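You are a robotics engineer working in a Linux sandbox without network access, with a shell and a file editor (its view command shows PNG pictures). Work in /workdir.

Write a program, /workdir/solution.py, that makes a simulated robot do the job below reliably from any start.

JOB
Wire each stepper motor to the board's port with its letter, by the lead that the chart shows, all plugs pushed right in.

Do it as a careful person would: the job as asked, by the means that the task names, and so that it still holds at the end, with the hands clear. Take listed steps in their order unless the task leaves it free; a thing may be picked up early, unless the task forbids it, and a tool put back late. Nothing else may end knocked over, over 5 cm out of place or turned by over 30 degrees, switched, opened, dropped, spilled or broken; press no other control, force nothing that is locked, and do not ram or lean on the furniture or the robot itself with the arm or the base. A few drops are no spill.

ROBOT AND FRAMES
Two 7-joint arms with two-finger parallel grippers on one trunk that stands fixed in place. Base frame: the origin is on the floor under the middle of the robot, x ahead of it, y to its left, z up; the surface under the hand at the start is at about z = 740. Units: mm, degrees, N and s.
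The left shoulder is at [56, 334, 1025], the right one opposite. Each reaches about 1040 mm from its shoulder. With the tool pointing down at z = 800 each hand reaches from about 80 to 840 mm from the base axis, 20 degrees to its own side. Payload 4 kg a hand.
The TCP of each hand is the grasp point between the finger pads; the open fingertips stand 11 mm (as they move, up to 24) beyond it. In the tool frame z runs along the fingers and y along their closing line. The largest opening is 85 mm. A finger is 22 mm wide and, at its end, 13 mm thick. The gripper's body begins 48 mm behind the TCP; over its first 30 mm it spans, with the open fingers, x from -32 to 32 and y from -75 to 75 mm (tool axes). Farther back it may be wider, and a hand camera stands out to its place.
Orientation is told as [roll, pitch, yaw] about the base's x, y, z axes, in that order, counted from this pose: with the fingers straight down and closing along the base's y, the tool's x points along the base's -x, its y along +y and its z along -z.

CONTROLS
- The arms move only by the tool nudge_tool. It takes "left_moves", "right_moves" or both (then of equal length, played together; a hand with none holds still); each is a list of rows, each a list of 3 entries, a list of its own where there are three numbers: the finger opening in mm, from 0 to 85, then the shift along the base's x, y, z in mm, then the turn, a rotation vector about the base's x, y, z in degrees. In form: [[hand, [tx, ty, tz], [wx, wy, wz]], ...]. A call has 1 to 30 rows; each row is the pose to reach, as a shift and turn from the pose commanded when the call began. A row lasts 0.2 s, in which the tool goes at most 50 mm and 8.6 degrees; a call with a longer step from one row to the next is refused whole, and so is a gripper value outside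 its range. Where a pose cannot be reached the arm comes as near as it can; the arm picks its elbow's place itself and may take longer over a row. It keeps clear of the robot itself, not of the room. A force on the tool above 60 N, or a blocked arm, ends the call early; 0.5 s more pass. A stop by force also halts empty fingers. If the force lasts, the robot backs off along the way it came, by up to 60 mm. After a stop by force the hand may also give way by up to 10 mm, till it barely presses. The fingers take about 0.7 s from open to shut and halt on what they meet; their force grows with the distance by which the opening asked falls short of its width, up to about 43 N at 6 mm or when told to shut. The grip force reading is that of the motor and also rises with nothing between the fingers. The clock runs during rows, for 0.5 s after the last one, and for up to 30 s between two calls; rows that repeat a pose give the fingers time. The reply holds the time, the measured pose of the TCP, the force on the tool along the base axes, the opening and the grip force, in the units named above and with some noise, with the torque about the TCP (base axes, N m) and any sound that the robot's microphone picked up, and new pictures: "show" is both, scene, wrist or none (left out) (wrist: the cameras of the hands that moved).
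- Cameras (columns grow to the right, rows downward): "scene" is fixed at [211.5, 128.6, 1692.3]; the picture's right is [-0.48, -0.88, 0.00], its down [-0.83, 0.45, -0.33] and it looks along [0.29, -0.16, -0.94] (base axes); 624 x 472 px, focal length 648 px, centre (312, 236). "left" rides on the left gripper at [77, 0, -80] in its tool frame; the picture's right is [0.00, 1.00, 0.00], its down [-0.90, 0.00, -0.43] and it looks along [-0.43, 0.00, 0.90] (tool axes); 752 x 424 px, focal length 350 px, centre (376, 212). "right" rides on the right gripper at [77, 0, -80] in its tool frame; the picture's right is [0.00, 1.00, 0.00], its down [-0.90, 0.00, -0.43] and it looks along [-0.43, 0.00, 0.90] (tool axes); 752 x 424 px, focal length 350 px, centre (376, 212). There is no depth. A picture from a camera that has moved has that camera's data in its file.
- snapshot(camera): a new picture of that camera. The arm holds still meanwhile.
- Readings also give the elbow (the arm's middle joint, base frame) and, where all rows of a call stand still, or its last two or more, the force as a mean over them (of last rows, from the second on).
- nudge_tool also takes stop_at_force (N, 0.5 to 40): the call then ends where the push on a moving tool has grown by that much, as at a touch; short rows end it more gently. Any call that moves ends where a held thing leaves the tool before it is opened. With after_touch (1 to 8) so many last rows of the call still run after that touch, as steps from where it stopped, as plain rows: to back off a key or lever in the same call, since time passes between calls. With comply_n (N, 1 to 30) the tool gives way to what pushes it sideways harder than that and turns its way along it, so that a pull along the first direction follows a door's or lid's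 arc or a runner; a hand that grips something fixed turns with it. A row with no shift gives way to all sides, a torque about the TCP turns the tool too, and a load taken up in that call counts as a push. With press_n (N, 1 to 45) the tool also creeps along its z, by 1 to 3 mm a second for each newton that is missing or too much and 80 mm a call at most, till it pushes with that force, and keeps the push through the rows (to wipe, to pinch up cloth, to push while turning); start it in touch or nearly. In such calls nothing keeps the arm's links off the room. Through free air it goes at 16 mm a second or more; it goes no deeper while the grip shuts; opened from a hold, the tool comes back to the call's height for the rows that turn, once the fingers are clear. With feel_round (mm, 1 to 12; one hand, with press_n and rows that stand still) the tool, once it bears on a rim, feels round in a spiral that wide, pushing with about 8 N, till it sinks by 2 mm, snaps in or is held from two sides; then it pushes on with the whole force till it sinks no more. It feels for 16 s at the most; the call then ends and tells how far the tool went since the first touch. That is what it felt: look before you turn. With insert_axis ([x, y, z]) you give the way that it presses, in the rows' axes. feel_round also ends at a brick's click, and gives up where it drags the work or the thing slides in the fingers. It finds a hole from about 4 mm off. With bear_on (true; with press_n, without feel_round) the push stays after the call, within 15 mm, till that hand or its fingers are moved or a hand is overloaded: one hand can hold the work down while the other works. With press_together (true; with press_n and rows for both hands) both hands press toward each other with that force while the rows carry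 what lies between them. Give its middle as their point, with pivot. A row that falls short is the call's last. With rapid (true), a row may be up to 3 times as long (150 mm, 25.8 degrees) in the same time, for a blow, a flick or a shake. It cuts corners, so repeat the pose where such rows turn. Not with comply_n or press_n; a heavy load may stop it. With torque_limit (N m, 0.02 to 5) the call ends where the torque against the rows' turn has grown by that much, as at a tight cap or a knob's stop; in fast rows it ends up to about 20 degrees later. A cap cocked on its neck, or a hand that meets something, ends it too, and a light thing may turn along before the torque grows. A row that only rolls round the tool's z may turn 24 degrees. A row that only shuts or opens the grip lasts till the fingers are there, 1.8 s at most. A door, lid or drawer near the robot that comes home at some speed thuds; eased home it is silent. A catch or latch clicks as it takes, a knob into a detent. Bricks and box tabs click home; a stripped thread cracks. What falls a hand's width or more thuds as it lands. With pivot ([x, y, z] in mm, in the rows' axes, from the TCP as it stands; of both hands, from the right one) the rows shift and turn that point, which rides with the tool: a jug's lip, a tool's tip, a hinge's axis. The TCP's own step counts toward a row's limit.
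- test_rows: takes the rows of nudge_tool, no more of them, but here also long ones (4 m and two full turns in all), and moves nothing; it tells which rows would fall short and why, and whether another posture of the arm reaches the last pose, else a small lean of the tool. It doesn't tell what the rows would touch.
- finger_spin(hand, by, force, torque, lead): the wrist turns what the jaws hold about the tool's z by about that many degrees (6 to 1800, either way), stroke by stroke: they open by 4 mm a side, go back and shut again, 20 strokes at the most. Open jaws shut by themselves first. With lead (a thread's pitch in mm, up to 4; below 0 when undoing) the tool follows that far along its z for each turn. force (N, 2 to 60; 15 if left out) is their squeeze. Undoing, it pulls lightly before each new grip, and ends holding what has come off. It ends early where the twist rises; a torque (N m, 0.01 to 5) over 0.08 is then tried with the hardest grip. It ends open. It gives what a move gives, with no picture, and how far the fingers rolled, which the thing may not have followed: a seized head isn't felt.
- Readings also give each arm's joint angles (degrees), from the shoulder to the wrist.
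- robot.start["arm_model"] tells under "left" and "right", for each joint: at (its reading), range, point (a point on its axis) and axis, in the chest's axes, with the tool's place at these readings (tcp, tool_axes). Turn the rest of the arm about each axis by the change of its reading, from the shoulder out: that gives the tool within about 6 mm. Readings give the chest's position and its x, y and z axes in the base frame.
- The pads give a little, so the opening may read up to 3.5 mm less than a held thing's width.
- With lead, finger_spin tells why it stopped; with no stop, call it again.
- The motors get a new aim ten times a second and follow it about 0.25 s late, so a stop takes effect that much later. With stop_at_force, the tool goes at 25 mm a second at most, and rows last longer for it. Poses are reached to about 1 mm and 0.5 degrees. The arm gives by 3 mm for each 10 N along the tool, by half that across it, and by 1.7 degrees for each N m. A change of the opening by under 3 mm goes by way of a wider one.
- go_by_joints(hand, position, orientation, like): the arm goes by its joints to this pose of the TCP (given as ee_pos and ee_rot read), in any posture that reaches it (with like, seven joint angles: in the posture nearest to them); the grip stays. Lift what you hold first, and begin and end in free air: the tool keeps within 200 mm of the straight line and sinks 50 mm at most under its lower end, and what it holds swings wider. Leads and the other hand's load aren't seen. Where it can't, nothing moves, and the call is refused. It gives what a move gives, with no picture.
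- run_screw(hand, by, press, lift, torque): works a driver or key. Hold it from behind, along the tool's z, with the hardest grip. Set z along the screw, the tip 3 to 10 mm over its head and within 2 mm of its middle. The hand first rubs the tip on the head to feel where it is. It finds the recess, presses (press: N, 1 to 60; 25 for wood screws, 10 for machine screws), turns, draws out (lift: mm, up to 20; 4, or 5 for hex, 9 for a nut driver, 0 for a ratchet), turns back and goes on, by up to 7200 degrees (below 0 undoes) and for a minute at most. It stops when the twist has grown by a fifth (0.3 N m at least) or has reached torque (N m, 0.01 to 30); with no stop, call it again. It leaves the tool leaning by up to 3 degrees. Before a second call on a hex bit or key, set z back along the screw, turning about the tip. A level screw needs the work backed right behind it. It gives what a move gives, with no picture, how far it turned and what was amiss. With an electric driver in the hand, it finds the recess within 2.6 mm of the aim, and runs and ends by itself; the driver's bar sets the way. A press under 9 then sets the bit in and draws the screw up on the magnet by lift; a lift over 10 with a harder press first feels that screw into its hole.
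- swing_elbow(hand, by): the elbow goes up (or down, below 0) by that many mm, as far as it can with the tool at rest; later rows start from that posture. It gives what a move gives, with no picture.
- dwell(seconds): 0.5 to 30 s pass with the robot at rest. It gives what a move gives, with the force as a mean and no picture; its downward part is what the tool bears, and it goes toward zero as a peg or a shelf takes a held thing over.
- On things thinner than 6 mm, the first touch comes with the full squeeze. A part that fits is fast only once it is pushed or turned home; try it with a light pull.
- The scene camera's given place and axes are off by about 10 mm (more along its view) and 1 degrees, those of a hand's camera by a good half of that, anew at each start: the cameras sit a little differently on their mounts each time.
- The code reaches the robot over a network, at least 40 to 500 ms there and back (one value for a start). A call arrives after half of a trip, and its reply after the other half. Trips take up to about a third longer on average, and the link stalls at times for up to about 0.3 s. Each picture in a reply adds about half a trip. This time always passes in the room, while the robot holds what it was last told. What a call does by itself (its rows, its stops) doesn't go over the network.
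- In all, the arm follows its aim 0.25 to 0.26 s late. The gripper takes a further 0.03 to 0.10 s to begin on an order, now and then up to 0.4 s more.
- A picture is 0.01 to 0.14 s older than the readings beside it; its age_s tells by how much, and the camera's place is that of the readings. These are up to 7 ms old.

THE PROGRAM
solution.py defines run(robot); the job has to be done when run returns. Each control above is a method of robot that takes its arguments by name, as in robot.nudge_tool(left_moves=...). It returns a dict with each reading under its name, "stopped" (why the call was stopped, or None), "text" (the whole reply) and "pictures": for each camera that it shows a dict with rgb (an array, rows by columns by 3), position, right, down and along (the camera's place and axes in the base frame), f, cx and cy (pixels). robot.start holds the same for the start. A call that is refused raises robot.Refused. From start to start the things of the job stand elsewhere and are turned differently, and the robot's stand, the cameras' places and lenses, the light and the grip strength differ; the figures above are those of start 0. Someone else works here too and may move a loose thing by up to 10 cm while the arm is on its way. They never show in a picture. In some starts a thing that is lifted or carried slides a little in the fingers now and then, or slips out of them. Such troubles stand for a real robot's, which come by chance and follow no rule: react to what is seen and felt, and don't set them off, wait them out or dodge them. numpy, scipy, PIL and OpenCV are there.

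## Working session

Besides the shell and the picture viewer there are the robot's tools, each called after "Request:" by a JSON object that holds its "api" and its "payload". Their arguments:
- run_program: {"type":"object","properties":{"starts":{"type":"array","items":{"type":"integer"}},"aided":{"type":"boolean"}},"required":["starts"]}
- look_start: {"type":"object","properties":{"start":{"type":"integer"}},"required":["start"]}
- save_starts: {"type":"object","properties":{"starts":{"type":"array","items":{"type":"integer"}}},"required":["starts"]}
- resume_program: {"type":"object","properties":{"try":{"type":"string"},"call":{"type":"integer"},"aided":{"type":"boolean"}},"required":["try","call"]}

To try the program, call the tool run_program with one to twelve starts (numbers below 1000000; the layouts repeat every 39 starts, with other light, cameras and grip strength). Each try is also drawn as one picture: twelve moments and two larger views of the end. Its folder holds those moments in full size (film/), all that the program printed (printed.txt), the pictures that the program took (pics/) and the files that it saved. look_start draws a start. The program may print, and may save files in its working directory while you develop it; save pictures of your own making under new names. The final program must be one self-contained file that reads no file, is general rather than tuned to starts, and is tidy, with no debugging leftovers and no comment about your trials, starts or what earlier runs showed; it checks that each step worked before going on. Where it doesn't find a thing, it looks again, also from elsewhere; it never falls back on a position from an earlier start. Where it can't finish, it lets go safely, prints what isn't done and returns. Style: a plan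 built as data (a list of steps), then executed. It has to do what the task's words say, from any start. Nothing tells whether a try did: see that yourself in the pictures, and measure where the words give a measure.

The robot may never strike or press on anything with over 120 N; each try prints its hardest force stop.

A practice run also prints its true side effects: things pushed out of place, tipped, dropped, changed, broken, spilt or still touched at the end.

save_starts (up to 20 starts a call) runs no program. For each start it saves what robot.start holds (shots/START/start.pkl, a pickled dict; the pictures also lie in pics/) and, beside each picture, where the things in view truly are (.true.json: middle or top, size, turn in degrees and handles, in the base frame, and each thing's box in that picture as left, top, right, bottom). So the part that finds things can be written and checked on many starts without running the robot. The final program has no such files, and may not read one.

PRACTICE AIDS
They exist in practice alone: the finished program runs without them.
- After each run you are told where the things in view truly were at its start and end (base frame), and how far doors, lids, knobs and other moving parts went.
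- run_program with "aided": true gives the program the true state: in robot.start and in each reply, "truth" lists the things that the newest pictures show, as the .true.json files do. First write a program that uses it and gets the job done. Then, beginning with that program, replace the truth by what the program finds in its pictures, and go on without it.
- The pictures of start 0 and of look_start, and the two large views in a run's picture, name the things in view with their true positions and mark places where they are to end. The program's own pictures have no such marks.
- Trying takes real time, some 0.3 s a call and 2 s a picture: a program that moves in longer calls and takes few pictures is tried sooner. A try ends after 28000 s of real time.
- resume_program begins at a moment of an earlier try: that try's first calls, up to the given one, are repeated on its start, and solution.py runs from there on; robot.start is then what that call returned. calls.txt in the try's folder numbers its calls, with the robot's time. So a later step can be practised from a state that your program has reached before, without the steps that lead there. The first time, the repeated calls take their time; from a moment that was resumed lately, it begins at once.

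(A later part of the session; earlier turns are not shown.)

View /workdir/v/a.png

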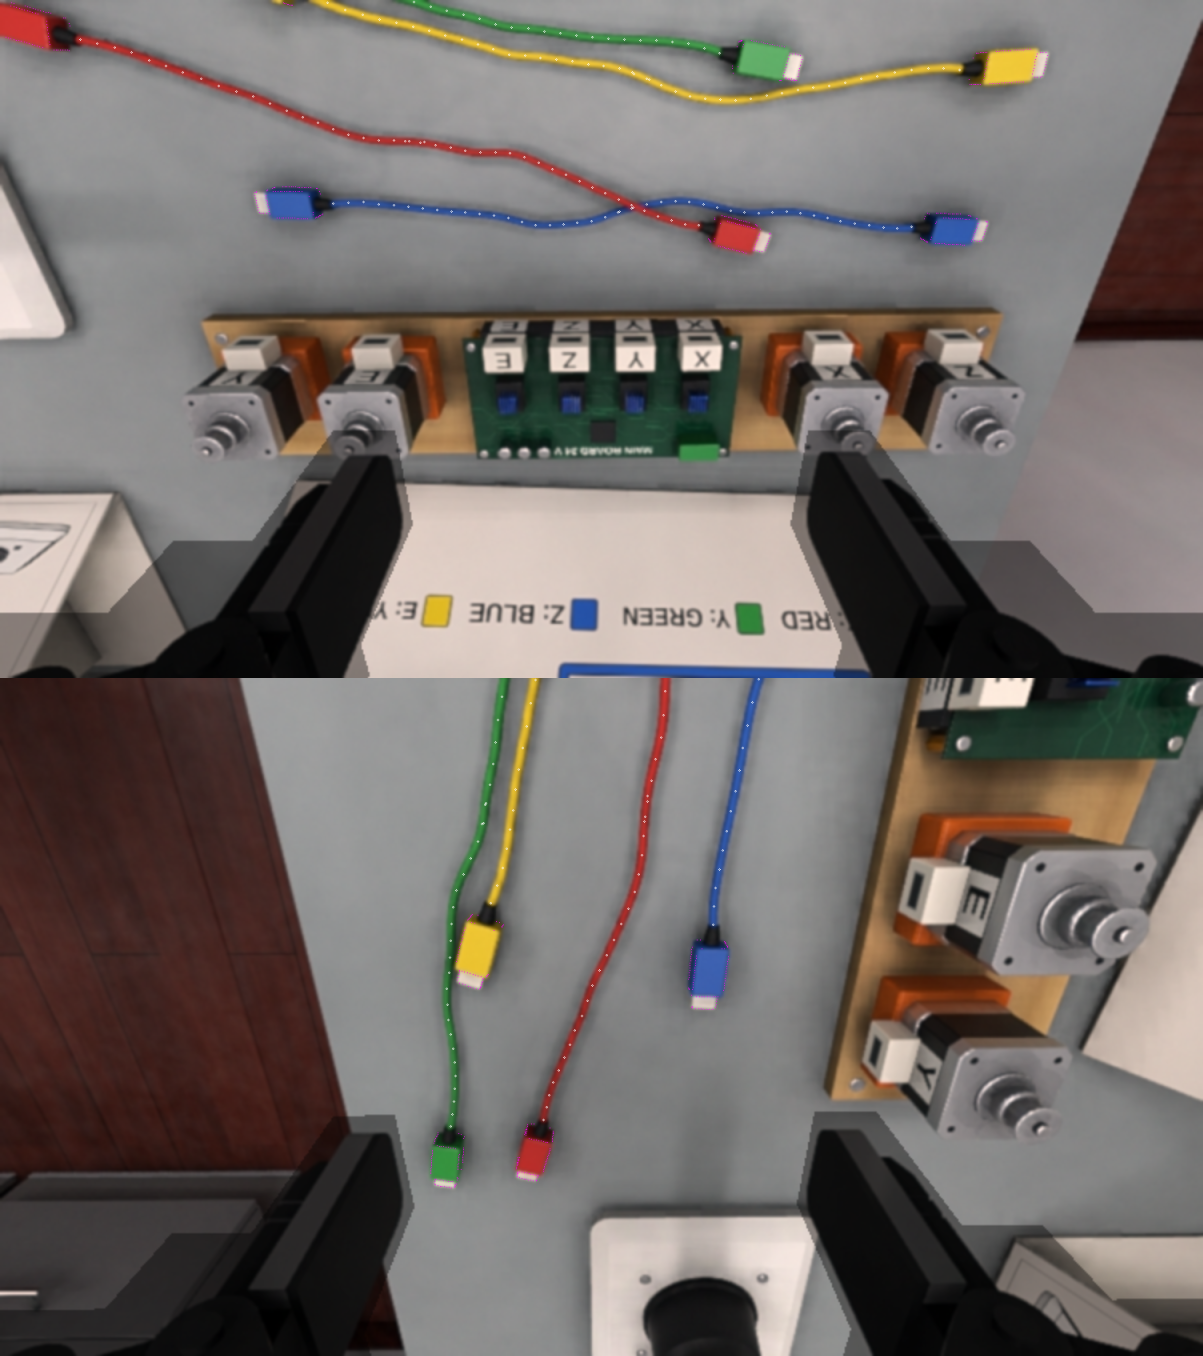

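```bash
cd /workdir && ls && cat src/a_head.py src/b_pic.py src/c_model.py
```

```text
ba0.py
base.py
colstat.py
exp_common.py
fitdims.py
fitplug.py
geo.py
lib.py
mont.py
pics
rigs.pkl
runs
shots
solution.py
src
start0
t1.py
t2.py
v
"""Wires four stepper motors to the main board with the leads that the chart shows.

Frames: the base frame is the robot's.  The rig frame has its origin on the bench under the middle of the row of
sockets, x along that row to the right, y into the sockets and z up.  A plug's frame has its origin in the middle
of the coloured body, x toward the tip and z through a broad face.  Lengths are in mm, angles in degrees.
"""
import itertools
from dataclasses import dataclass, field
from functools import cached_property, lru_cache

import cv2
import numpy as np
from scipy.optimize import least_squares
from scipy.spatial.transform import Rotation

BENCH_Z = 740.0
UP = np.array([0.0, 0.0, 1.0])


# ---------------------------------------------------------------- geometry

def unit(v):
    return v / max(np.linalg.norm(v), 1e-9)


def wrap(angle):
    return (angle + 180.0) % 360.0 - 180.0


def turn(vector):
    """Rotation matrix of a rotation vector in degrees."""
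    return cv2.Rodrigues(np.radians(np.asarray(vector, float)))[0]


def turn_of(matrix):
    return Rotation.from_matrix(matrix).as_rotvec(degrees=True)


def heading(v):
    return float(np.degrees(np.arctan2(v[1], v[0])))


class Pose:
    """A rigid placement: point = R @ local + p."""

    def __init__(self, p=(0, 0, 0), R=None):
        self.p = np.array(p, float)
        self.R = np.eye(3) if R is None else np.array(R, float)

    def __matmul__(self, other):
        return Pose(self.p + self.R @ other.p, self.R @ other.R)

    def __call__(self, points):
        return np.asarray(points, float) @ self.R.T + self.p

    def inverse(self):
        return Pose(-self.R.T @ self.p, self.R.T)

    def local(self, points):
        return (np.asarray(points, float) - self.p) @ self.R

    def shifted(self, shift):
        return Pose(self.p + shift, self.R)

    def nudged(self, x):
        """Moved by x[:3] and turned by x[3:6] in its own axes."""
        return self @ Pose(x[:3], turn(x[3:6]))

    def toward(self, other, share):
        return Pose(self.p + share * (other.p - self.p), turn(share * turn_of(other.R @ self.R.T)) @ self.R)

    def gap(self, other):
        return float(np.linalg.norm(other.p - self.p)), float(np.linalg.norm(turn_of(other.R @ self.R.T)))


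def flat_pose(x, y, z, yaw):
    return Pose((x, y, z), turn((0, 0, yaw)))


# ---------------------------------------------------------------- pictures

@dataclass
class Sight:
    """What ties a camera's pictures to the rig frame: the rig's pose and the error of the camera's mounting."""
    rig: Pose = field(default_factory=lambda: Pose((0, 0, BENCH_Z)))
    mount: np.ndarray = field(default_factory=lambda: np.zeros(6))


class Picture:
    """One picture; its geometry works in the rig frame.  `opening` is that of the fingers in view."""

    def __init__(self, data, sight, opening=None, holding=False):
        self.sight, self.opening, self.holding = sight, opening, holding
        axes = np.stack([np.asarray(data[k], float) for k in ("right", "down", "along")], 1)
        self.stated = Pose(data["position"], Rotation.from_matrix(axes).as_matrix())
        self.f, self.centre = float(data["f"]), np.array([data["cx"], data["cy"]], float) - 0.5
        self.rgb = cv2.GaussianBlur(balanced(np.asarray(data["rgb"])), (0, 0), 0.7)
        self.size = np.array(self.rgb.shape[1::-1])

    @property
    def pose(self):
        return self.sight.rig.inverse() @ self.stated.nudged(self.sight.mount)

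    def project(self, points, pose=None):
        q = (pose or self.pose).local(points)
        return self.centre + self.f * q[..., :2] / np.maximum(q[..., 2:], 1.0)

    def rays(self, pixels, pose=None):
        q = (np.asarray(pixels, float) - self.centre) / self.f
        return np.concatenate([q, np.ones_like(q[..., :1])], -1) @ (pose or self.pose).R.T

    def on_level(self, pixels, z):
        rays, eye = self.rays(pixels), self.pose.p
        return eye + rays * ((z - eye[2]) / np.minimum(rays[..., 2:], -1e-3))

    def inside(self, pixels, margin=3):
        return np.all((pixels >= margin) & (pixels <= self.size - 1 - margin), -1)

    @cached_property
    def masks(self):
        hue, sat, val = cv2.split(cv2.cvtColor(self.rgb / 255.0, cv2.COLOR_RGB2HSV))
        masks = {
            "red": ((hue > 345) | (hue < 10)) & (sat > 0.45) & (val > 0.3),
            "yellow": (hue > 44) & (hue < 68) & (sat > 0.45) & (val > 0.22),
            "green": (hue > 100) & (hue < 143) & (sat > 0.35) & (val > 0.2),
            "blue": (hue > 205) & (hue < 235) & (sat > 0.42) & (val > 0.22),
            "orange": (hue > 12) & (hue < 28) & (sat > 0.68) & (val > 0.2),
            "wood": (hue > 26) & (hue < 43) & (sat > 0.3) & (sat < 0.7) & (val > 0.2),
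            "circuit": (hue > 115) & (hue < 175) & (sat > 0.3) & (val > 0.1) & (val < 0.55),
            "white": (sat < 0.25) & (val > 1.15 * cv2.blur(val, (41, 41))),
            "black": val < 0.3,
        }
        return {name: mask.astype(np.float32) for name, mask in masks.items()}

    @cached_property
    def open_view(self):
        """1 where the picture shows the room, 0 where the hand, or what it holds, may be in the way."""
        view = np.ones(self.rgb.shape[:2], np.float32)
        if self.opening is None:
            return view
        half, tip = self.opening / 2, finger_reach(self.opening)
        parts = [((-12, 12), (half - 1, half + 11), (tip - 40, tip + 2)),
                 ((-15, 15), (half - 3, half + 20), (tip - 62, tip - 30)),
                 ((-15, 15), (half + 10, half + 36), (tip - 62, tip - 42)),
                 ((-15, 15), (50, 72), (-60, -42))]
        if self.holding:
            parts.append(((-20, 28), (0, half), (tip - 14, tip + 4)))
        camera = CAMERA_IN_TOOL.nudged(self.sight.mount)
        for side, part in itertools.product((-1, 1), parts):
            corners = self.project(np.array(list(itertools.product(*part))) * (1, side, 1), camera)
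            cv2.fillConvexPoly(view, cv2.convexHull(np.round(corners).astype(np.int32)), 0.0)
        return view


def balanced(rgb):
    """The picture as floats, scaled so that its greyish parts have no cast and a set brightness."""
    pixels = rgb[: rgb.shape[0] * 2 // 3: 4, ::4].reshape(-1, 3).astype(np.float32)
    high = pixels.max(1)
    greyish = pixels[(high - pixels.min(1) < 0.25 * high) & (high > 55) & (high < 250)]
    grey = np.median(greyish, 0) if len(greyish) > 200 else np.full(3, 140.0)
    return (rgb * (140.0 / grey)).astype(np.float32)


def sample(image, pixels):
    """Bilinear samples of an image at an array of pixels; zero outside it."""
    flat = pixels.reshape(-1, 2)
    padded = np.zeros((len(flat) // 1024 * 1024 + 1024, 2), np.float32)
    padded[:len(flat)] = np.clip(flat, -9, 9999)
    out = cv2.remap(image, padded.reshape(-1, 1024, 2), None, cv2.INTER_LINEAR, borderMode=cv2.BORDER_CONSTANT)
    return out.reshape((-1,) + image.shape[2:])[:len(flat)].reshape(pixels.shape[:-1] + image.shape[2:])


def evidence(pictures, layers, points, unknown):
    """How much the pictures, one layer each, show at points in space; `unknown` where none sees them."""
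    total, weight = 0.02 * unknown, 0.02
    for picture, layer in zip(pictures, layers):
        pixels = picture.project(points)
        seen = sample(picture.open_view, pixels)
        total, weight = total + seen * sample(layer, pixels), weight + seen
    return total / weight


# ---------------------------------------------------------------- shapes of the hand, the rig and the plugs

COLOURS = ("red", "green", "blue", "yellow")
SHADES = {
    "white": (215, 215, 205), "slot": (35, 38, 45), "wood": (185, 145, 90), "orange": (190, 80, 25),
    "steel": (170, 172, 178), "black": (30, 30, 30), "circuit": (35, 85, 60), "bench": (135, 140, 142),
    "red": (195, 55, 50), "green": (65, 160, 75), "blue": (50, 100, 185), "yellow": (225, 200, 50),
}
SOCKET_X = (-195.0, -125.0, -54.0, -18.0, 18.0, 54.0, 125.0, 195.0)
MOTORS, PORTS = (0, 1, 6, 7), (2, 3, 4, 5)
SOCKET_Z = 40.0
SEATED_Y = -12.0                # a plug's middle when it is right in
ENTRY_Y = -20.5                 # and when its tip meets the socket's face
PLUG_HALF = np.array([12.0, 7.5, 6.5])
BOOT_END = -21.0
CABLE_RADIUS = 2.0
CABLE_LENGTH = 324.0
WRIST_BEHIND_TCP = 309.5
TOOL_DOWN = np.diag([-1.0, 1.0, -1.0])
CAMERA_IN_TOOL = Pose((77, 0, -80), Rotation.from_matrix([[0, -0.902, -0.431], [1, 0, 0], [0, -0.431, 0.902]]).as_matrix())


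class Model:
    """Boxes (low corner, high corner, material, whether their edges are fitted) in a thing's own frame."""

    def __init__(self, boxes, spacing=3.0):
        self.low = np.array([b[0] for b in boxes], float)
        self.high = np.array([b[1] for b in boxes], float)
        self.shade = np.array([SHADES[b[2]] for b in boxes], float)
        points, tangents, owners = [], [], []
        for (index, (low, high, _, fitted)), axis in itertools.product(enumerate(boxes), range(3)):
            length = high[axis] - low[axis]
            if not fitted or length < 3.0:
                continue
            inset = 0.15 if length < 60 else 0.04
            along = low[axis] + length * np.linspace(inset, 1 - inset, int(np.clip(length / spacing, 3, 30)))
            for point in itertools.product(*[along if k == axis else (low[k], high[k]) for k in range(3)]):
                points.append(point)
                tangents.append(np.eye(3)[axis])
                owners.append(index)
        self.points, self.tangents, self.owners = np.array(points), np.array(tangents), np.array(owners)

    def cast(self, eye, rays):
        """For each ray: how far it goes, the box that it meets (-1 for none) and the axis of the face."""
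        inverse = (1.0 / np.where(abs(rays) < 1e-9, 1e-9, rays))[:, None]
        a, b = (self.low - eye) * inverse, (self.high - eye) * inverse
        enter = np.minimum(a, b)
        near = enter.max(-1)
        near = np.where((near < np.maximum(a, b).min(-1)) & (near > 0), near, np.inf)
        box, row = near.argmin(1), np.arange(len(rays))
        return near[row, box], np.where(np.isfinite(near[row, box]), box, -1), enter[row, box].argmax(-1)

    def meets(self, points, margin):
        near = points[np.all((points > self.low.min(0) - margin) & (points < self.high.max(0) + margin), 1), None]
        return bool(np.any(np.all((near > self.low - margin) & (near < self.high + margin), -1)))


def block(x, half_x, y0, y1, z0, z1, material, fitted=False):
    return (x - half_x, y0, z0), (x + half_x, y1, z1), material, fitted


def rig_boxes():
    boxes = [block(0, 239.5, -1.2, 98.3, -5, 12.3, "wood", True),
             block(0, 79.9, 3.2, 88.1, 29.5, 31.1, "circuit", True),
             block(0, 75, 0, 3, 12, 33.3, "black")]
    for index, x in enumerate(SOCKET_X):
        boxes.append(block(x, 6.4, -0.02, 0, SOCKET_Z - 3.13, SOCKET_Z + 3.13, "slot", True))
        if index in MOTORS:
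            boxes += [block(x, 10.54, 0, 14.6, 30.9, 48.3, "white", True),
                      block(x, 24.5, 10.2, 57.3, 12, 30.2, "orange", True),
                      block(x, 21, 12, 54, 30, 39, "steel"), block(x, 21, 12, 54, 39, 65, "black"),
                      block(x, 21, 12, 54, 65, 74, "steel"), block(x, 8, 25, 41, 74, 96, "steel"),
                      block(x, 10, 11.9, 12, 48, 67, "white")]
        else:
            boxes += [block(x, 10.54, 0, 15.3, 31.4, 48.9, "white", True),
                      block(x, 10.2, -0.02, 0, 11, 32.8, "white", True),
                      block(x, 8, 26, 44, 31, 46, "black")]
    return boxes


def plug_model(colour):
    return Model([((-11.7, -7.2, -6.2), (11.7, 7.2, 6.2), colour, True),
                  ((11.7, -5.5, -2.2), (19.9, 5.5, 2.2), "white", True),
                  ((BOOT_END, -3.4, -3.4), (-11.7, 3.4, 3.4), "black", False),
                  ((-45, -3, -3), (BOOT_END, 3, 3), colour, False)], 1.5)


RIG = Model(rig_boxes() + [block(0, 900, -400, 400, -20, 0, "bench")])
PLUGS = {colour: plug_model(colour) for colour in COLOURS}


def finger_reach(opening):
    """How far the fingertips stand beyond the TCP."""
    return float(np.interp(opening, (15, 20, 30, 40, 50, 70, 85), (24.3, 24.1, 23.6, 22.6, 21.1, 16.4, 11.0)))


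@lru_cache
def hand_points(opening):
    """Points on the outside of the hand, its camera and the wrist, in the tool frame."""
    tip, half = finger_reach(opening), opening / 2
    outline = np.array([(-200, 48, 48), (-140, 48, 48), (-85, 70, 40), (-48, max(68, half + 33), 32),
                        (tip - 46, half + 36, 20), (tip - 29, half + 13, 12), (tip - 8, half + 13, 11), (tip, half + 9, 11)])
    points = []
    for z in np.r_[np.arange(tip, -90, -4.0), np.arange(-95, -200, -15.0)]:
        wide, deep = (np.interp(z, outline[:, 0], outline[:, k]) for k in (1, 2))
        for side, share in itertools.product((-1, 1), np.linspace(-1, 1, 5)):
            points += [(share * min(deep, 14), side * wide, z), (side * deep, share * min(wide, 42), z)]
    points += itertools.product((60, 80, 100), (-20, 0, 20), (-68, -90, -115))
    points += itertools.product((60, 100, 135), (-45, 0, 45), (-150, -200))
    return np.array(points)
```

```bash
cd /workdir && cat src/d_fit.py src/e_leads.py lib.py
```

```text
# ---------------------------------------------------------------- fitting shapes to the edges in pictures

def expected_edges(picture, model, pose, margin):
    """The model's edge points that the picture should show: points, pixels, normals and the step in colour."""
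    view = pose.inverse() @ picture.pose
    pixels = picture.project(model.points, view)
    keep = picture.inside(pixels, margin) & (view.local(model.points)[:, 2] > 30)
    keep[keep] = model.cast(view.p, model.points[keep] - view.p)[0] > 0.997
    points, pixels, owners = model.points[keep], pixels[keep], model.owners[keep]
    along = picture.project(points + model.tangents[keep], view) - pixels
    normals = along[:, ::-1] * (1, -1) / np.maximum(np.linalg.norm(along, axis=1, keepdims=True), 1e-6)
    shades, faces = [], []
    for offset in (-0.8, 0.8, -2.0, 2.0):
        _, box, axis = model.cast(view.p, picture.rays(pixels + offset * normals, view))
        light = np.where(abs(pose.R[2, axis]) > 0.7, 1.0, 0.55)
        shades.append(np.where(box[:, None] >= 0, model.shade[box] * light[:, None], 0.8 * np.array(SHADES["bench"])))
        faces.append(np.where(box >= 0, box * 3 + axis, -1))
    steps = shades[1] - shades[0]
    keep = (faces[0] == faces[2]) & (faces[1] == faces[3]) & ((faces[0] // 3 == owners) | (faces[1] // 3 == owners))
    keep &= np.linalg.norm(steps, axis=1) > 55
    return points[keep], pixels[keep], normals[keep], steps[keep]


def step_strength(change, steps):
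    """How well changes of colour (point, place, channel) agree with each point's expected step."""
    agree = np.einsum("nkc,nc->nk", change, steps / np.linalg.norm(steps, axis=1, keepdims=True))
    return agree - 0.5 * np.sqrt(np.maximum(np.square(change).sum(-1) - agree ** 2, 0))


def match_edges(picture, model, pose, reach, search=0, in_hand=False):
    """Finds the model's edges within `reach` pixels, after the best common shift of up to `search` pixels.

    Returns the model's points, the edges' normals, the pixels found, and how many were looked for.
    """
    points, pixels, normals, steps = expected_edges(picture, model, pose, reach + 4)
    if not in_hand:
        free = np.min([sample(picture.open_view, pixels + k * normals) for k in (-reach, 0, reach)], 0) > 0.5
        points, pixels, normals, steps = points[free], pixels[free], normals[free], steps[free]
    if len(points) == 0:
        return points, normals, pixels, 0
    if search:
        shifts = np.array(list(itertools.product(np.arange(-search, search + 0.1, 1.5), repeat=2)))
        some = slice(None, None, len(points) // 400 + 1)
        at, across = pixels[some, None] + shifts, 1.5 * normals[some, None]
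        change = sample(picture.rgb, at + across) - sample(picture.rgb, at - across)
        pixels = pixels + shifts[np.clip(step_strength(change, steps[some]), -10, 50).sum(0).argmax()]
    offsets = np.arange(-reach - 1.0, reach + 1.01, 0.5)
    line = pixels[:, None] + offsets[:, None] * normals[:, None]
    profile = sum(sample(picture.rgb, line + s * normals[:, None, ::-1] * (1, -1)) for s in (-1, 0, 1)) / 3
    slope = step_strength(profile[:, 2:] - profile[:, :-2], steps)
    peaks = (slope[:, 1:-1] >= slope[:, :-2]) & (slope[:, 1:-1] > slope[:, 2:])
    nearness = np.exp(-0.5 * (offsets[2:-2] / (1.2 * reach)) ** 2)
    best, row = (slope[:, 1:-1] * peaks * nearness).argmax(1), np.arange(len(points))
    a, b, c = slope[row, best], slope[row, best + 1], slope[row, best + 2]
    shift = offsets[best + 2] + 0.25 * (a - c) / np.minimum(a - 2 * b + c, -1e-6)
    good = peaks[row, best] & (b > np.maximum(0.05 * np.linalg.norm(steps, axis=1), 4.0))
    return points[good], normals[good], (pixels + shift[:, None] * normals)[good], len(points)


def edge_errors(picture, pose, match):
    points, normals, found, _ = match
    return ((picture.project(pose(points)) - found) * normals).sum(1)


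def agreement(picture, pose, match):
    """The share of the edges looked for that lie where the pose puts them."""
    return float(np.sum(abs(edge_errors(picture, pose, match)) < 1.0)) / max(match[3], 12)


def solve(errors, start, prior):
    """Robust least squares on pixel errors, with a Gaussian prior given as its scaled residuals."""
    def residuals(x):
        e = errors(x)
        return np.r_[0.7 * np.sign(e) * np.sqrt(np.log1p((e / 0.7) ** 2)), prior(x)]
    return least_squares(residuals, start, diff_step=None, max_nfev=15).x


def fit_pose(pictures, model, pose, spread, search=0, in_hand=False):
    """Refines a thing's pose, trusted to `spread` along and about its own axes; also each picture's agreement."""
    x, spread = np.zeros(6), np.asarray(spread, float)
    for reach in (3, 2, 2):
        matches = [match_edges(p, model, pose.nudged(x), reach, search, in_hand) for p in pictures]
        x = solve(lambda x: np.concatenate([edge_errors(p, pose.nudged(x), m) for p, m in zip(pictures, matches)]),
                  x, lambda x: x / spread)
        search = 0
    return pose.nudged(x), [agreement(p, pose.nudged(x), m) for p, m in zip(pictures, matches)]


def spot_rig(pictures, centre, extent, cell, yaws):
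    """Rough pose of the rig in the pictures' frame, from its plan view of wood, orange and circuit board."""
    xs, ys = (np.arange(c - extent, c + extent, cell) for c in centre)
    grid = np.stack(np.meshgrid(xs, ys, [22.0], indexing="ij"), -1)[:, :, 0]
    seen = sum(sample(np.dstack([p.masks[k] for k in ("wood", "orange", "circuit")]), p.project(grid)) for p in pictures)
    seen = np.sqrt(cv2.GaussianBlur(seen, (0, 0), 1.0))
    half = int(290 / cell)
    span = np.arange(-half, half + 1) * cell
    around = np.stack(np.meshgrid(span, span, [0.0], indexing="ij"), -1)[:, :, 0]
    best = (-1.0, None)
    for yaw in yaws:
        x, y, _ = np.moveaxis(flat_pose(0, 0, 0, yaw).local(around), -1, 0)
        plank = (abs(x) < 240) & (y > -4) & (y < 98)
        circuit = (abs(x) < 81) & (y > 10) & (y < 92)
        mounts = (abs(abs(abs(x) - 160) - 35) < 26) & (y > 5) & (y < 58)
        plan = np.dstack([plank & ~circuit & ~mounts, mounts, circuit]).astype(np.float32)
        margin = (abs(x) < 270) & (y > -35) & (y < 130)
        plan -= margin[..., None] * plan.sum((0, 1)) / margin.sum()
        match = cv2.matchTemplate(seen, plan, cv2.TM_CCORR) / np.square(plan).sum()
        i, j = np.unravel_index(match.argmax(), match.shape)
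        if match[i, j] > best[0]:
            best = (float(match[i, j]), flat_pose(xs[i + half], ys[j + half], 0, yaw))
    return best


def calibrate(sight, pictures):
    """Fits the rig's pose and the camera's mounting to the pictures, of which the last is new; their agreements."""
    for reach, search in ((5, 21), (5, 0), (3, 0), (2, 0)):
        rig = sight.rig
        matches = [match_edges(p, RIG, Pose(), reach, search if p is pictures[-1] else 0) for p in pictures]

        def errors(x):
            sight.rig, sight.mount = rig @ flat_pose(x[0], x[1], 0, x[2]), x[3:]
            return np.concatenate([edge_errors(p, Pose(), m) for p, m in zip(pictures, matches)]) / (reach / 2)

        errors(solve(errors, np.r_[0, 0, 0, sight.mount], lambda x: x[3:] / (5, 5, 7, 0.6, 0.6, 0.6)))
    return [agreement(p, Pose(), m) for p, m in zip(pictures, matches)]


# ---------------------------------------------------------------- finding the leads

TRACE_STEP = 8.0


@dataclass
class Plug:
    colour: str
    pose: Pose
    score: float
    cable: np.ndarray = None    # points along its half of the lead, from the boot on

    @property
    def yaw(self):
        """Its heading, counted so that turning it to 90 never takes the wrist past its stop."""
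        return wrap(heading(self.pose.R[:, 0]) - 90) + 90

    @property
    def lies_flat(self):
        return abs(self.pose.R[2, 1]) < np.sin(np.radians(30))

    @property
    def socket(self):
        """The socket that it is in, right in or not."""
        x, y, z = self.pose.p
        index = int(np.argmin(abs(np.array(SOCKET_X) - x)))
        is_in = abs(x - SOCKET_X[index]) < 5 and abs(z - SOCKET_Z) < 6 and -24 < y < -6 and abs(self.yaw - 90) < 20
        return index if is_in else None

    def body_points(self):
        return self.pose(list(itertools.product(np.linspace(-10, 18, 8), (-5.5, 0, 5.5), (-4.5, 4.5))))


def plug_seeds(picture, colour):
    """Pixels where a patch of the colour, over the work area, is too wide to be a cable."""
    mask = cv2.morphologyEx(picture.masks[colour].astype(np.uint8), cv2.MORPH_CLOSE, np.ones((3, 3), np.uint8))
    width = cv2.GaussianBlur(cv2.distanceTransform(mask, cv2.DIST_L2, 5), (0, 0), 1.5)
    rows, columns = np.nonzero((width >= cv2.dilate(width, np.ones((9, 9), np.uint8))) & (width > 1.5))
    pixels = np.stack([columns, rows], 1).astype(float)
    places = picture.on_level(pixels, 10.0)
    half_width = width[rows, columns] * picture.pose.local(places)[:, 2] / picture.f
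    keep = (half_width > 3.2) & (half_width < 20) & (abs(places[:, 0]) < 420) & (places[:, 1] < 90) & (places[:, 1] > -330)
    return pixels[keep][np.argsort(-half_width[keep])][:8]


def plug_likeness(pictures, colour, places, yaws):
    """How much the pictures look like a level plug at each place (rows) with each yaw (columns)."""
    parts = ((colour, 1.0, list(itertools.product((-9, -4.5, 0, 4.5, 9), (-4.5, 0, 4.5), (6,))) + [(-7, 0, -3), (7, 0, -3)]),
             (colour, -0.6, list(itertools.product((-8, 0, 8), (-13, 13), (0,))) + [(18, -4, 0), (18, 4, 0)]),
             ("white", 0.4, list(itertools.product((15.5, 18), (-1.5, 1.5), (2,)))),
             ("black", 0.4, [(-15.5, 0, 1.5), (-18, 0, 1.5)]))
    turns = np.array([turn((0, 0, yaw)) for yaw in yaws])
    score = 0.0
    for name, weight, points in parts:
        spots = places[:, None, None] + np.einsum("aij,nj->ani", turns, np.array(points, float))
        score = score + weight * evidence(pictures, [p.masks[name] for p in pictures], spots, 0.3).mean(-1)
    return score


def search_plug(pictures, colour, centres, radius):
    """The likeliest level pose of a plug near any of some places, and its likeness."""
    for step, yaws in ((radius / 2, np.arange(0, 360, 15.0)), (1.0, np.arange(-12, 12.1, 4.0))):
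        if step == 1.0:
            yaws, offsets = yaws + yaw, itertools.product(np.arange(-3, 3.1), np.arange(-3, 3.1), (-4, -2, 0, 2, 4))
        else:
            offsets = itertools.product(step * np.arange(-2, 3), step * np.arange(-2, 3), (0,))
        places = (centres[:, None] + np.array(list(offsets))).reshape(-1, 3)
        places = places[places[:, 2] > 6.0]
        score = plug_likeness(pictures, colour, places, yaws) - 0.002 * places[:, 2:]
        i, j = np.unravel_index(score.argmax(), score.shape)
        centres, yaw = places[i:i + 1], yaws[j]
    return flat_pose(*centres[0], yaw), float(score[i, j])


def fit_plug(pictures, colour, level):
    """A plug's pose from a rough level one, as it lies flat or on its side, and each picture's agreement."""
    fits = [fit_pose(pictures, PLUGS[colour], level.nudged((0, 0, 0, roll, 0, 0)), (3, 3, 3, 5, 5, 5)) for roll in (0, 90)]
    return fits[1] if np.mean(fits[1][1]) > np.mean(fits[0][1]) + 0.03 else fits[0]


def find_plugs(pictures, colour):
    """The plugs of one colour, two at the most."""
    found = []
    for picture in pictures:
        for pixel in plug_seeds(picture, colour):
            if any(s > 1.2 and np.linalg.norm(picture.project(p.p) - pixel) < 12 for p, s in found):
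                continue
            centres = np.array([picture.on_level(pixel, z) for z in (6.5, 13, 20, 27, 34, SOCKET_Z, 47, 56)])
            found.append(search_plug(pictures, colour, centres, 5.0))
    plugs = []
    for level, score in sorted(found, key=lambda f: -f[1]):
        if score > 0.85 and len(plugs) < 2 and all(np.linalg.norm(level.p - p.pose.p) > 16 for p in plugs):
            plugs.append(Plug(colour, fit_plug(pictures, colour, level)[0], score))
    for plug in plugs:
        plug.cable = trace_cable(pictures, plug, CABLE_LENGTH / len(plugs))
    return plugs


def trace_cable(pictures, plug, length):
    """Follows a cable in space from a plug's boot, by a beam search over smooth curves."""
    layers = [cv2.GaussianBlur(p.masks[plug.colour], (0, 0), 1.6) for p in pictures]
    paths, scores = plug.pose([(BOOT_END, 0, 0)])[None], np.zeros(1)
    back = -plug.pose.R[:, 0]
    angles = np.array([[np.arctan2(back[1], back[0]), np.arcsin(back[2])]])
    bends = np.radians(list(itertools.product((-22, -14, -8, -3, 0, 3, 8, 14, 22), (-8, 0, 8))))
    for _ in range(int(np.ceil(length / TRACE_STEP))):
        parent = np.repeat(np.arange(len(paths)), len(bends))
        bend = np.tile(bends, (len(paths), 1))
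        yaw, pitch = (angles[parent] + bend).T
        last = paths[parent, -1]
        pitch = np.maximum(pitch, np.arcsin(np.clip((CABLE_RADIUS - last[:, 2]) / TRACE_STEP, -1, 1)))
        ahead = last + TRACE_STEP * np.stack([np.cos(yaw) * np.cos(pitch), np.sin(yaw) * np.cos(pitch), np.sin(pitch)], 1)
        seen = evidence(pictures, layers, np.stack([ahead, (ahead + last) / 2]), 0.3).mean(0)
        score = scores[parent] + seen - 1.2 * bend[:, 0] ** 2 - 2.5 * bend[:, 1] ** 2 - 0.003 * ahead[:, 2]
        order = np.argsort(-score)
        cells = np.round(np.c_[ahead / (1.5, 1.5, 2.5), yaw / 0.12][order]).astype(int)
        order = order[np.sort(np.unique(cells, axis=0, return_index=True)[1])[:150]]
        paths = np.concatenate([paths[parent[order]], ahead[order, None]], 1)
        scores, angles = score[order], np.stack([yaw, pitch], 1)[order]
    return paths[0]


def densely(points, count=4):
    at = np.arange((len(points) - 1) * count + 1) / count
    return np.stack([np.interp(at, np.arange(len(points)), points[:, k]) for k in range(3)], 1)


def lead_points(plugs):
    """Points, each good for a cable's radius, that fill the given plugs and their cables."""
    return np.concatenate([np.zeros((0, 3))] + [part for p in plugs for part in (densely(p.cable), p.body_points())])


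def lies_under(pictures, lower, upper):
    """Whether the lead with the plugs `lower` passes under the one with the plugs `upper` more than over it."""
    votes = 0.0
    for a, b in itertools.product(lower, upper):
        mine, other = (densely(np.r_[p.pose([(15, 0, 0), (0, 0, 0)]), p.cable], 6) for p in (a, b))
        gaps = np.linalg.norm(mine[:, None, :2] - other[None, :, :2], axis=2)
        spots = mine[gaps.min(1) < 1.5]
        if len(spots):
            shown = [evidence(pictures, [p.masks[q.colour] for p in pictures], spots, 0.0).mean() for q in (a, b)]
            votes += shown[1] - shown[0]
    return votes > 0.15


import glob,pickle,json,time
for f in sorted(glob.glob('/workdir/src/*.py')): exec(compile(open(f).read(),f,'exec'))
def start_data(i): return pickle.load(open(f'/workdir/shots/{i}/start.pkl','rb'))
def truth(i):
    T={}
    for c in ['scene','left','right']:
        for t in json.load(open(f'/workdir/shots/{i}/pics/000_{c}.true.json'))['things']:
            T[(t['name'],tuple(t.get('centre',t.get('top',()))))]=t
    return list(T.values())
def load_data(path):
    c=json.load(open(path.replace('.png','.json'))); c['rgb']=cv2.imread(path)[:,:,::-1].copy(); return c
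def load_pic(path,sight,opening=None,holding=False): return Picture(load_data(path),sight,opening,holding)
def bgr(p): return np.clip(p.rgb[:,:,::-1],0,255).astype(np.uint8).copy()
def eul(P): return Rotation.from_matrix(P.R).as_euler('xyz',degrees=True).round(1)
def draw(p,plugs,s=2):
    im=cv2.resize(bgr(p),None,fx=s,fy=s); im=(im*(0.6+0.4*cv2.resize(p.open_view,None,fx=s,fy=s))[...,None]).astype(np.uint8)
    I=lambda q:tuple(np.round((q+.5)*s-.5).astype(int).tolist())
    for pl in plugs:
        for q in expected_edges(p,PLUGS[pl.colour],pl.pose,1)[1]: cv2.circle(im,I(q),0,(255,0,255),-1)
        if pl.cable is not None:
            for q,w in zip(p.project(pl.cable),pl.cable): cv2.circle(im,I(q),1+int(w[2]/10),(255,255,255),1)
    return im
```

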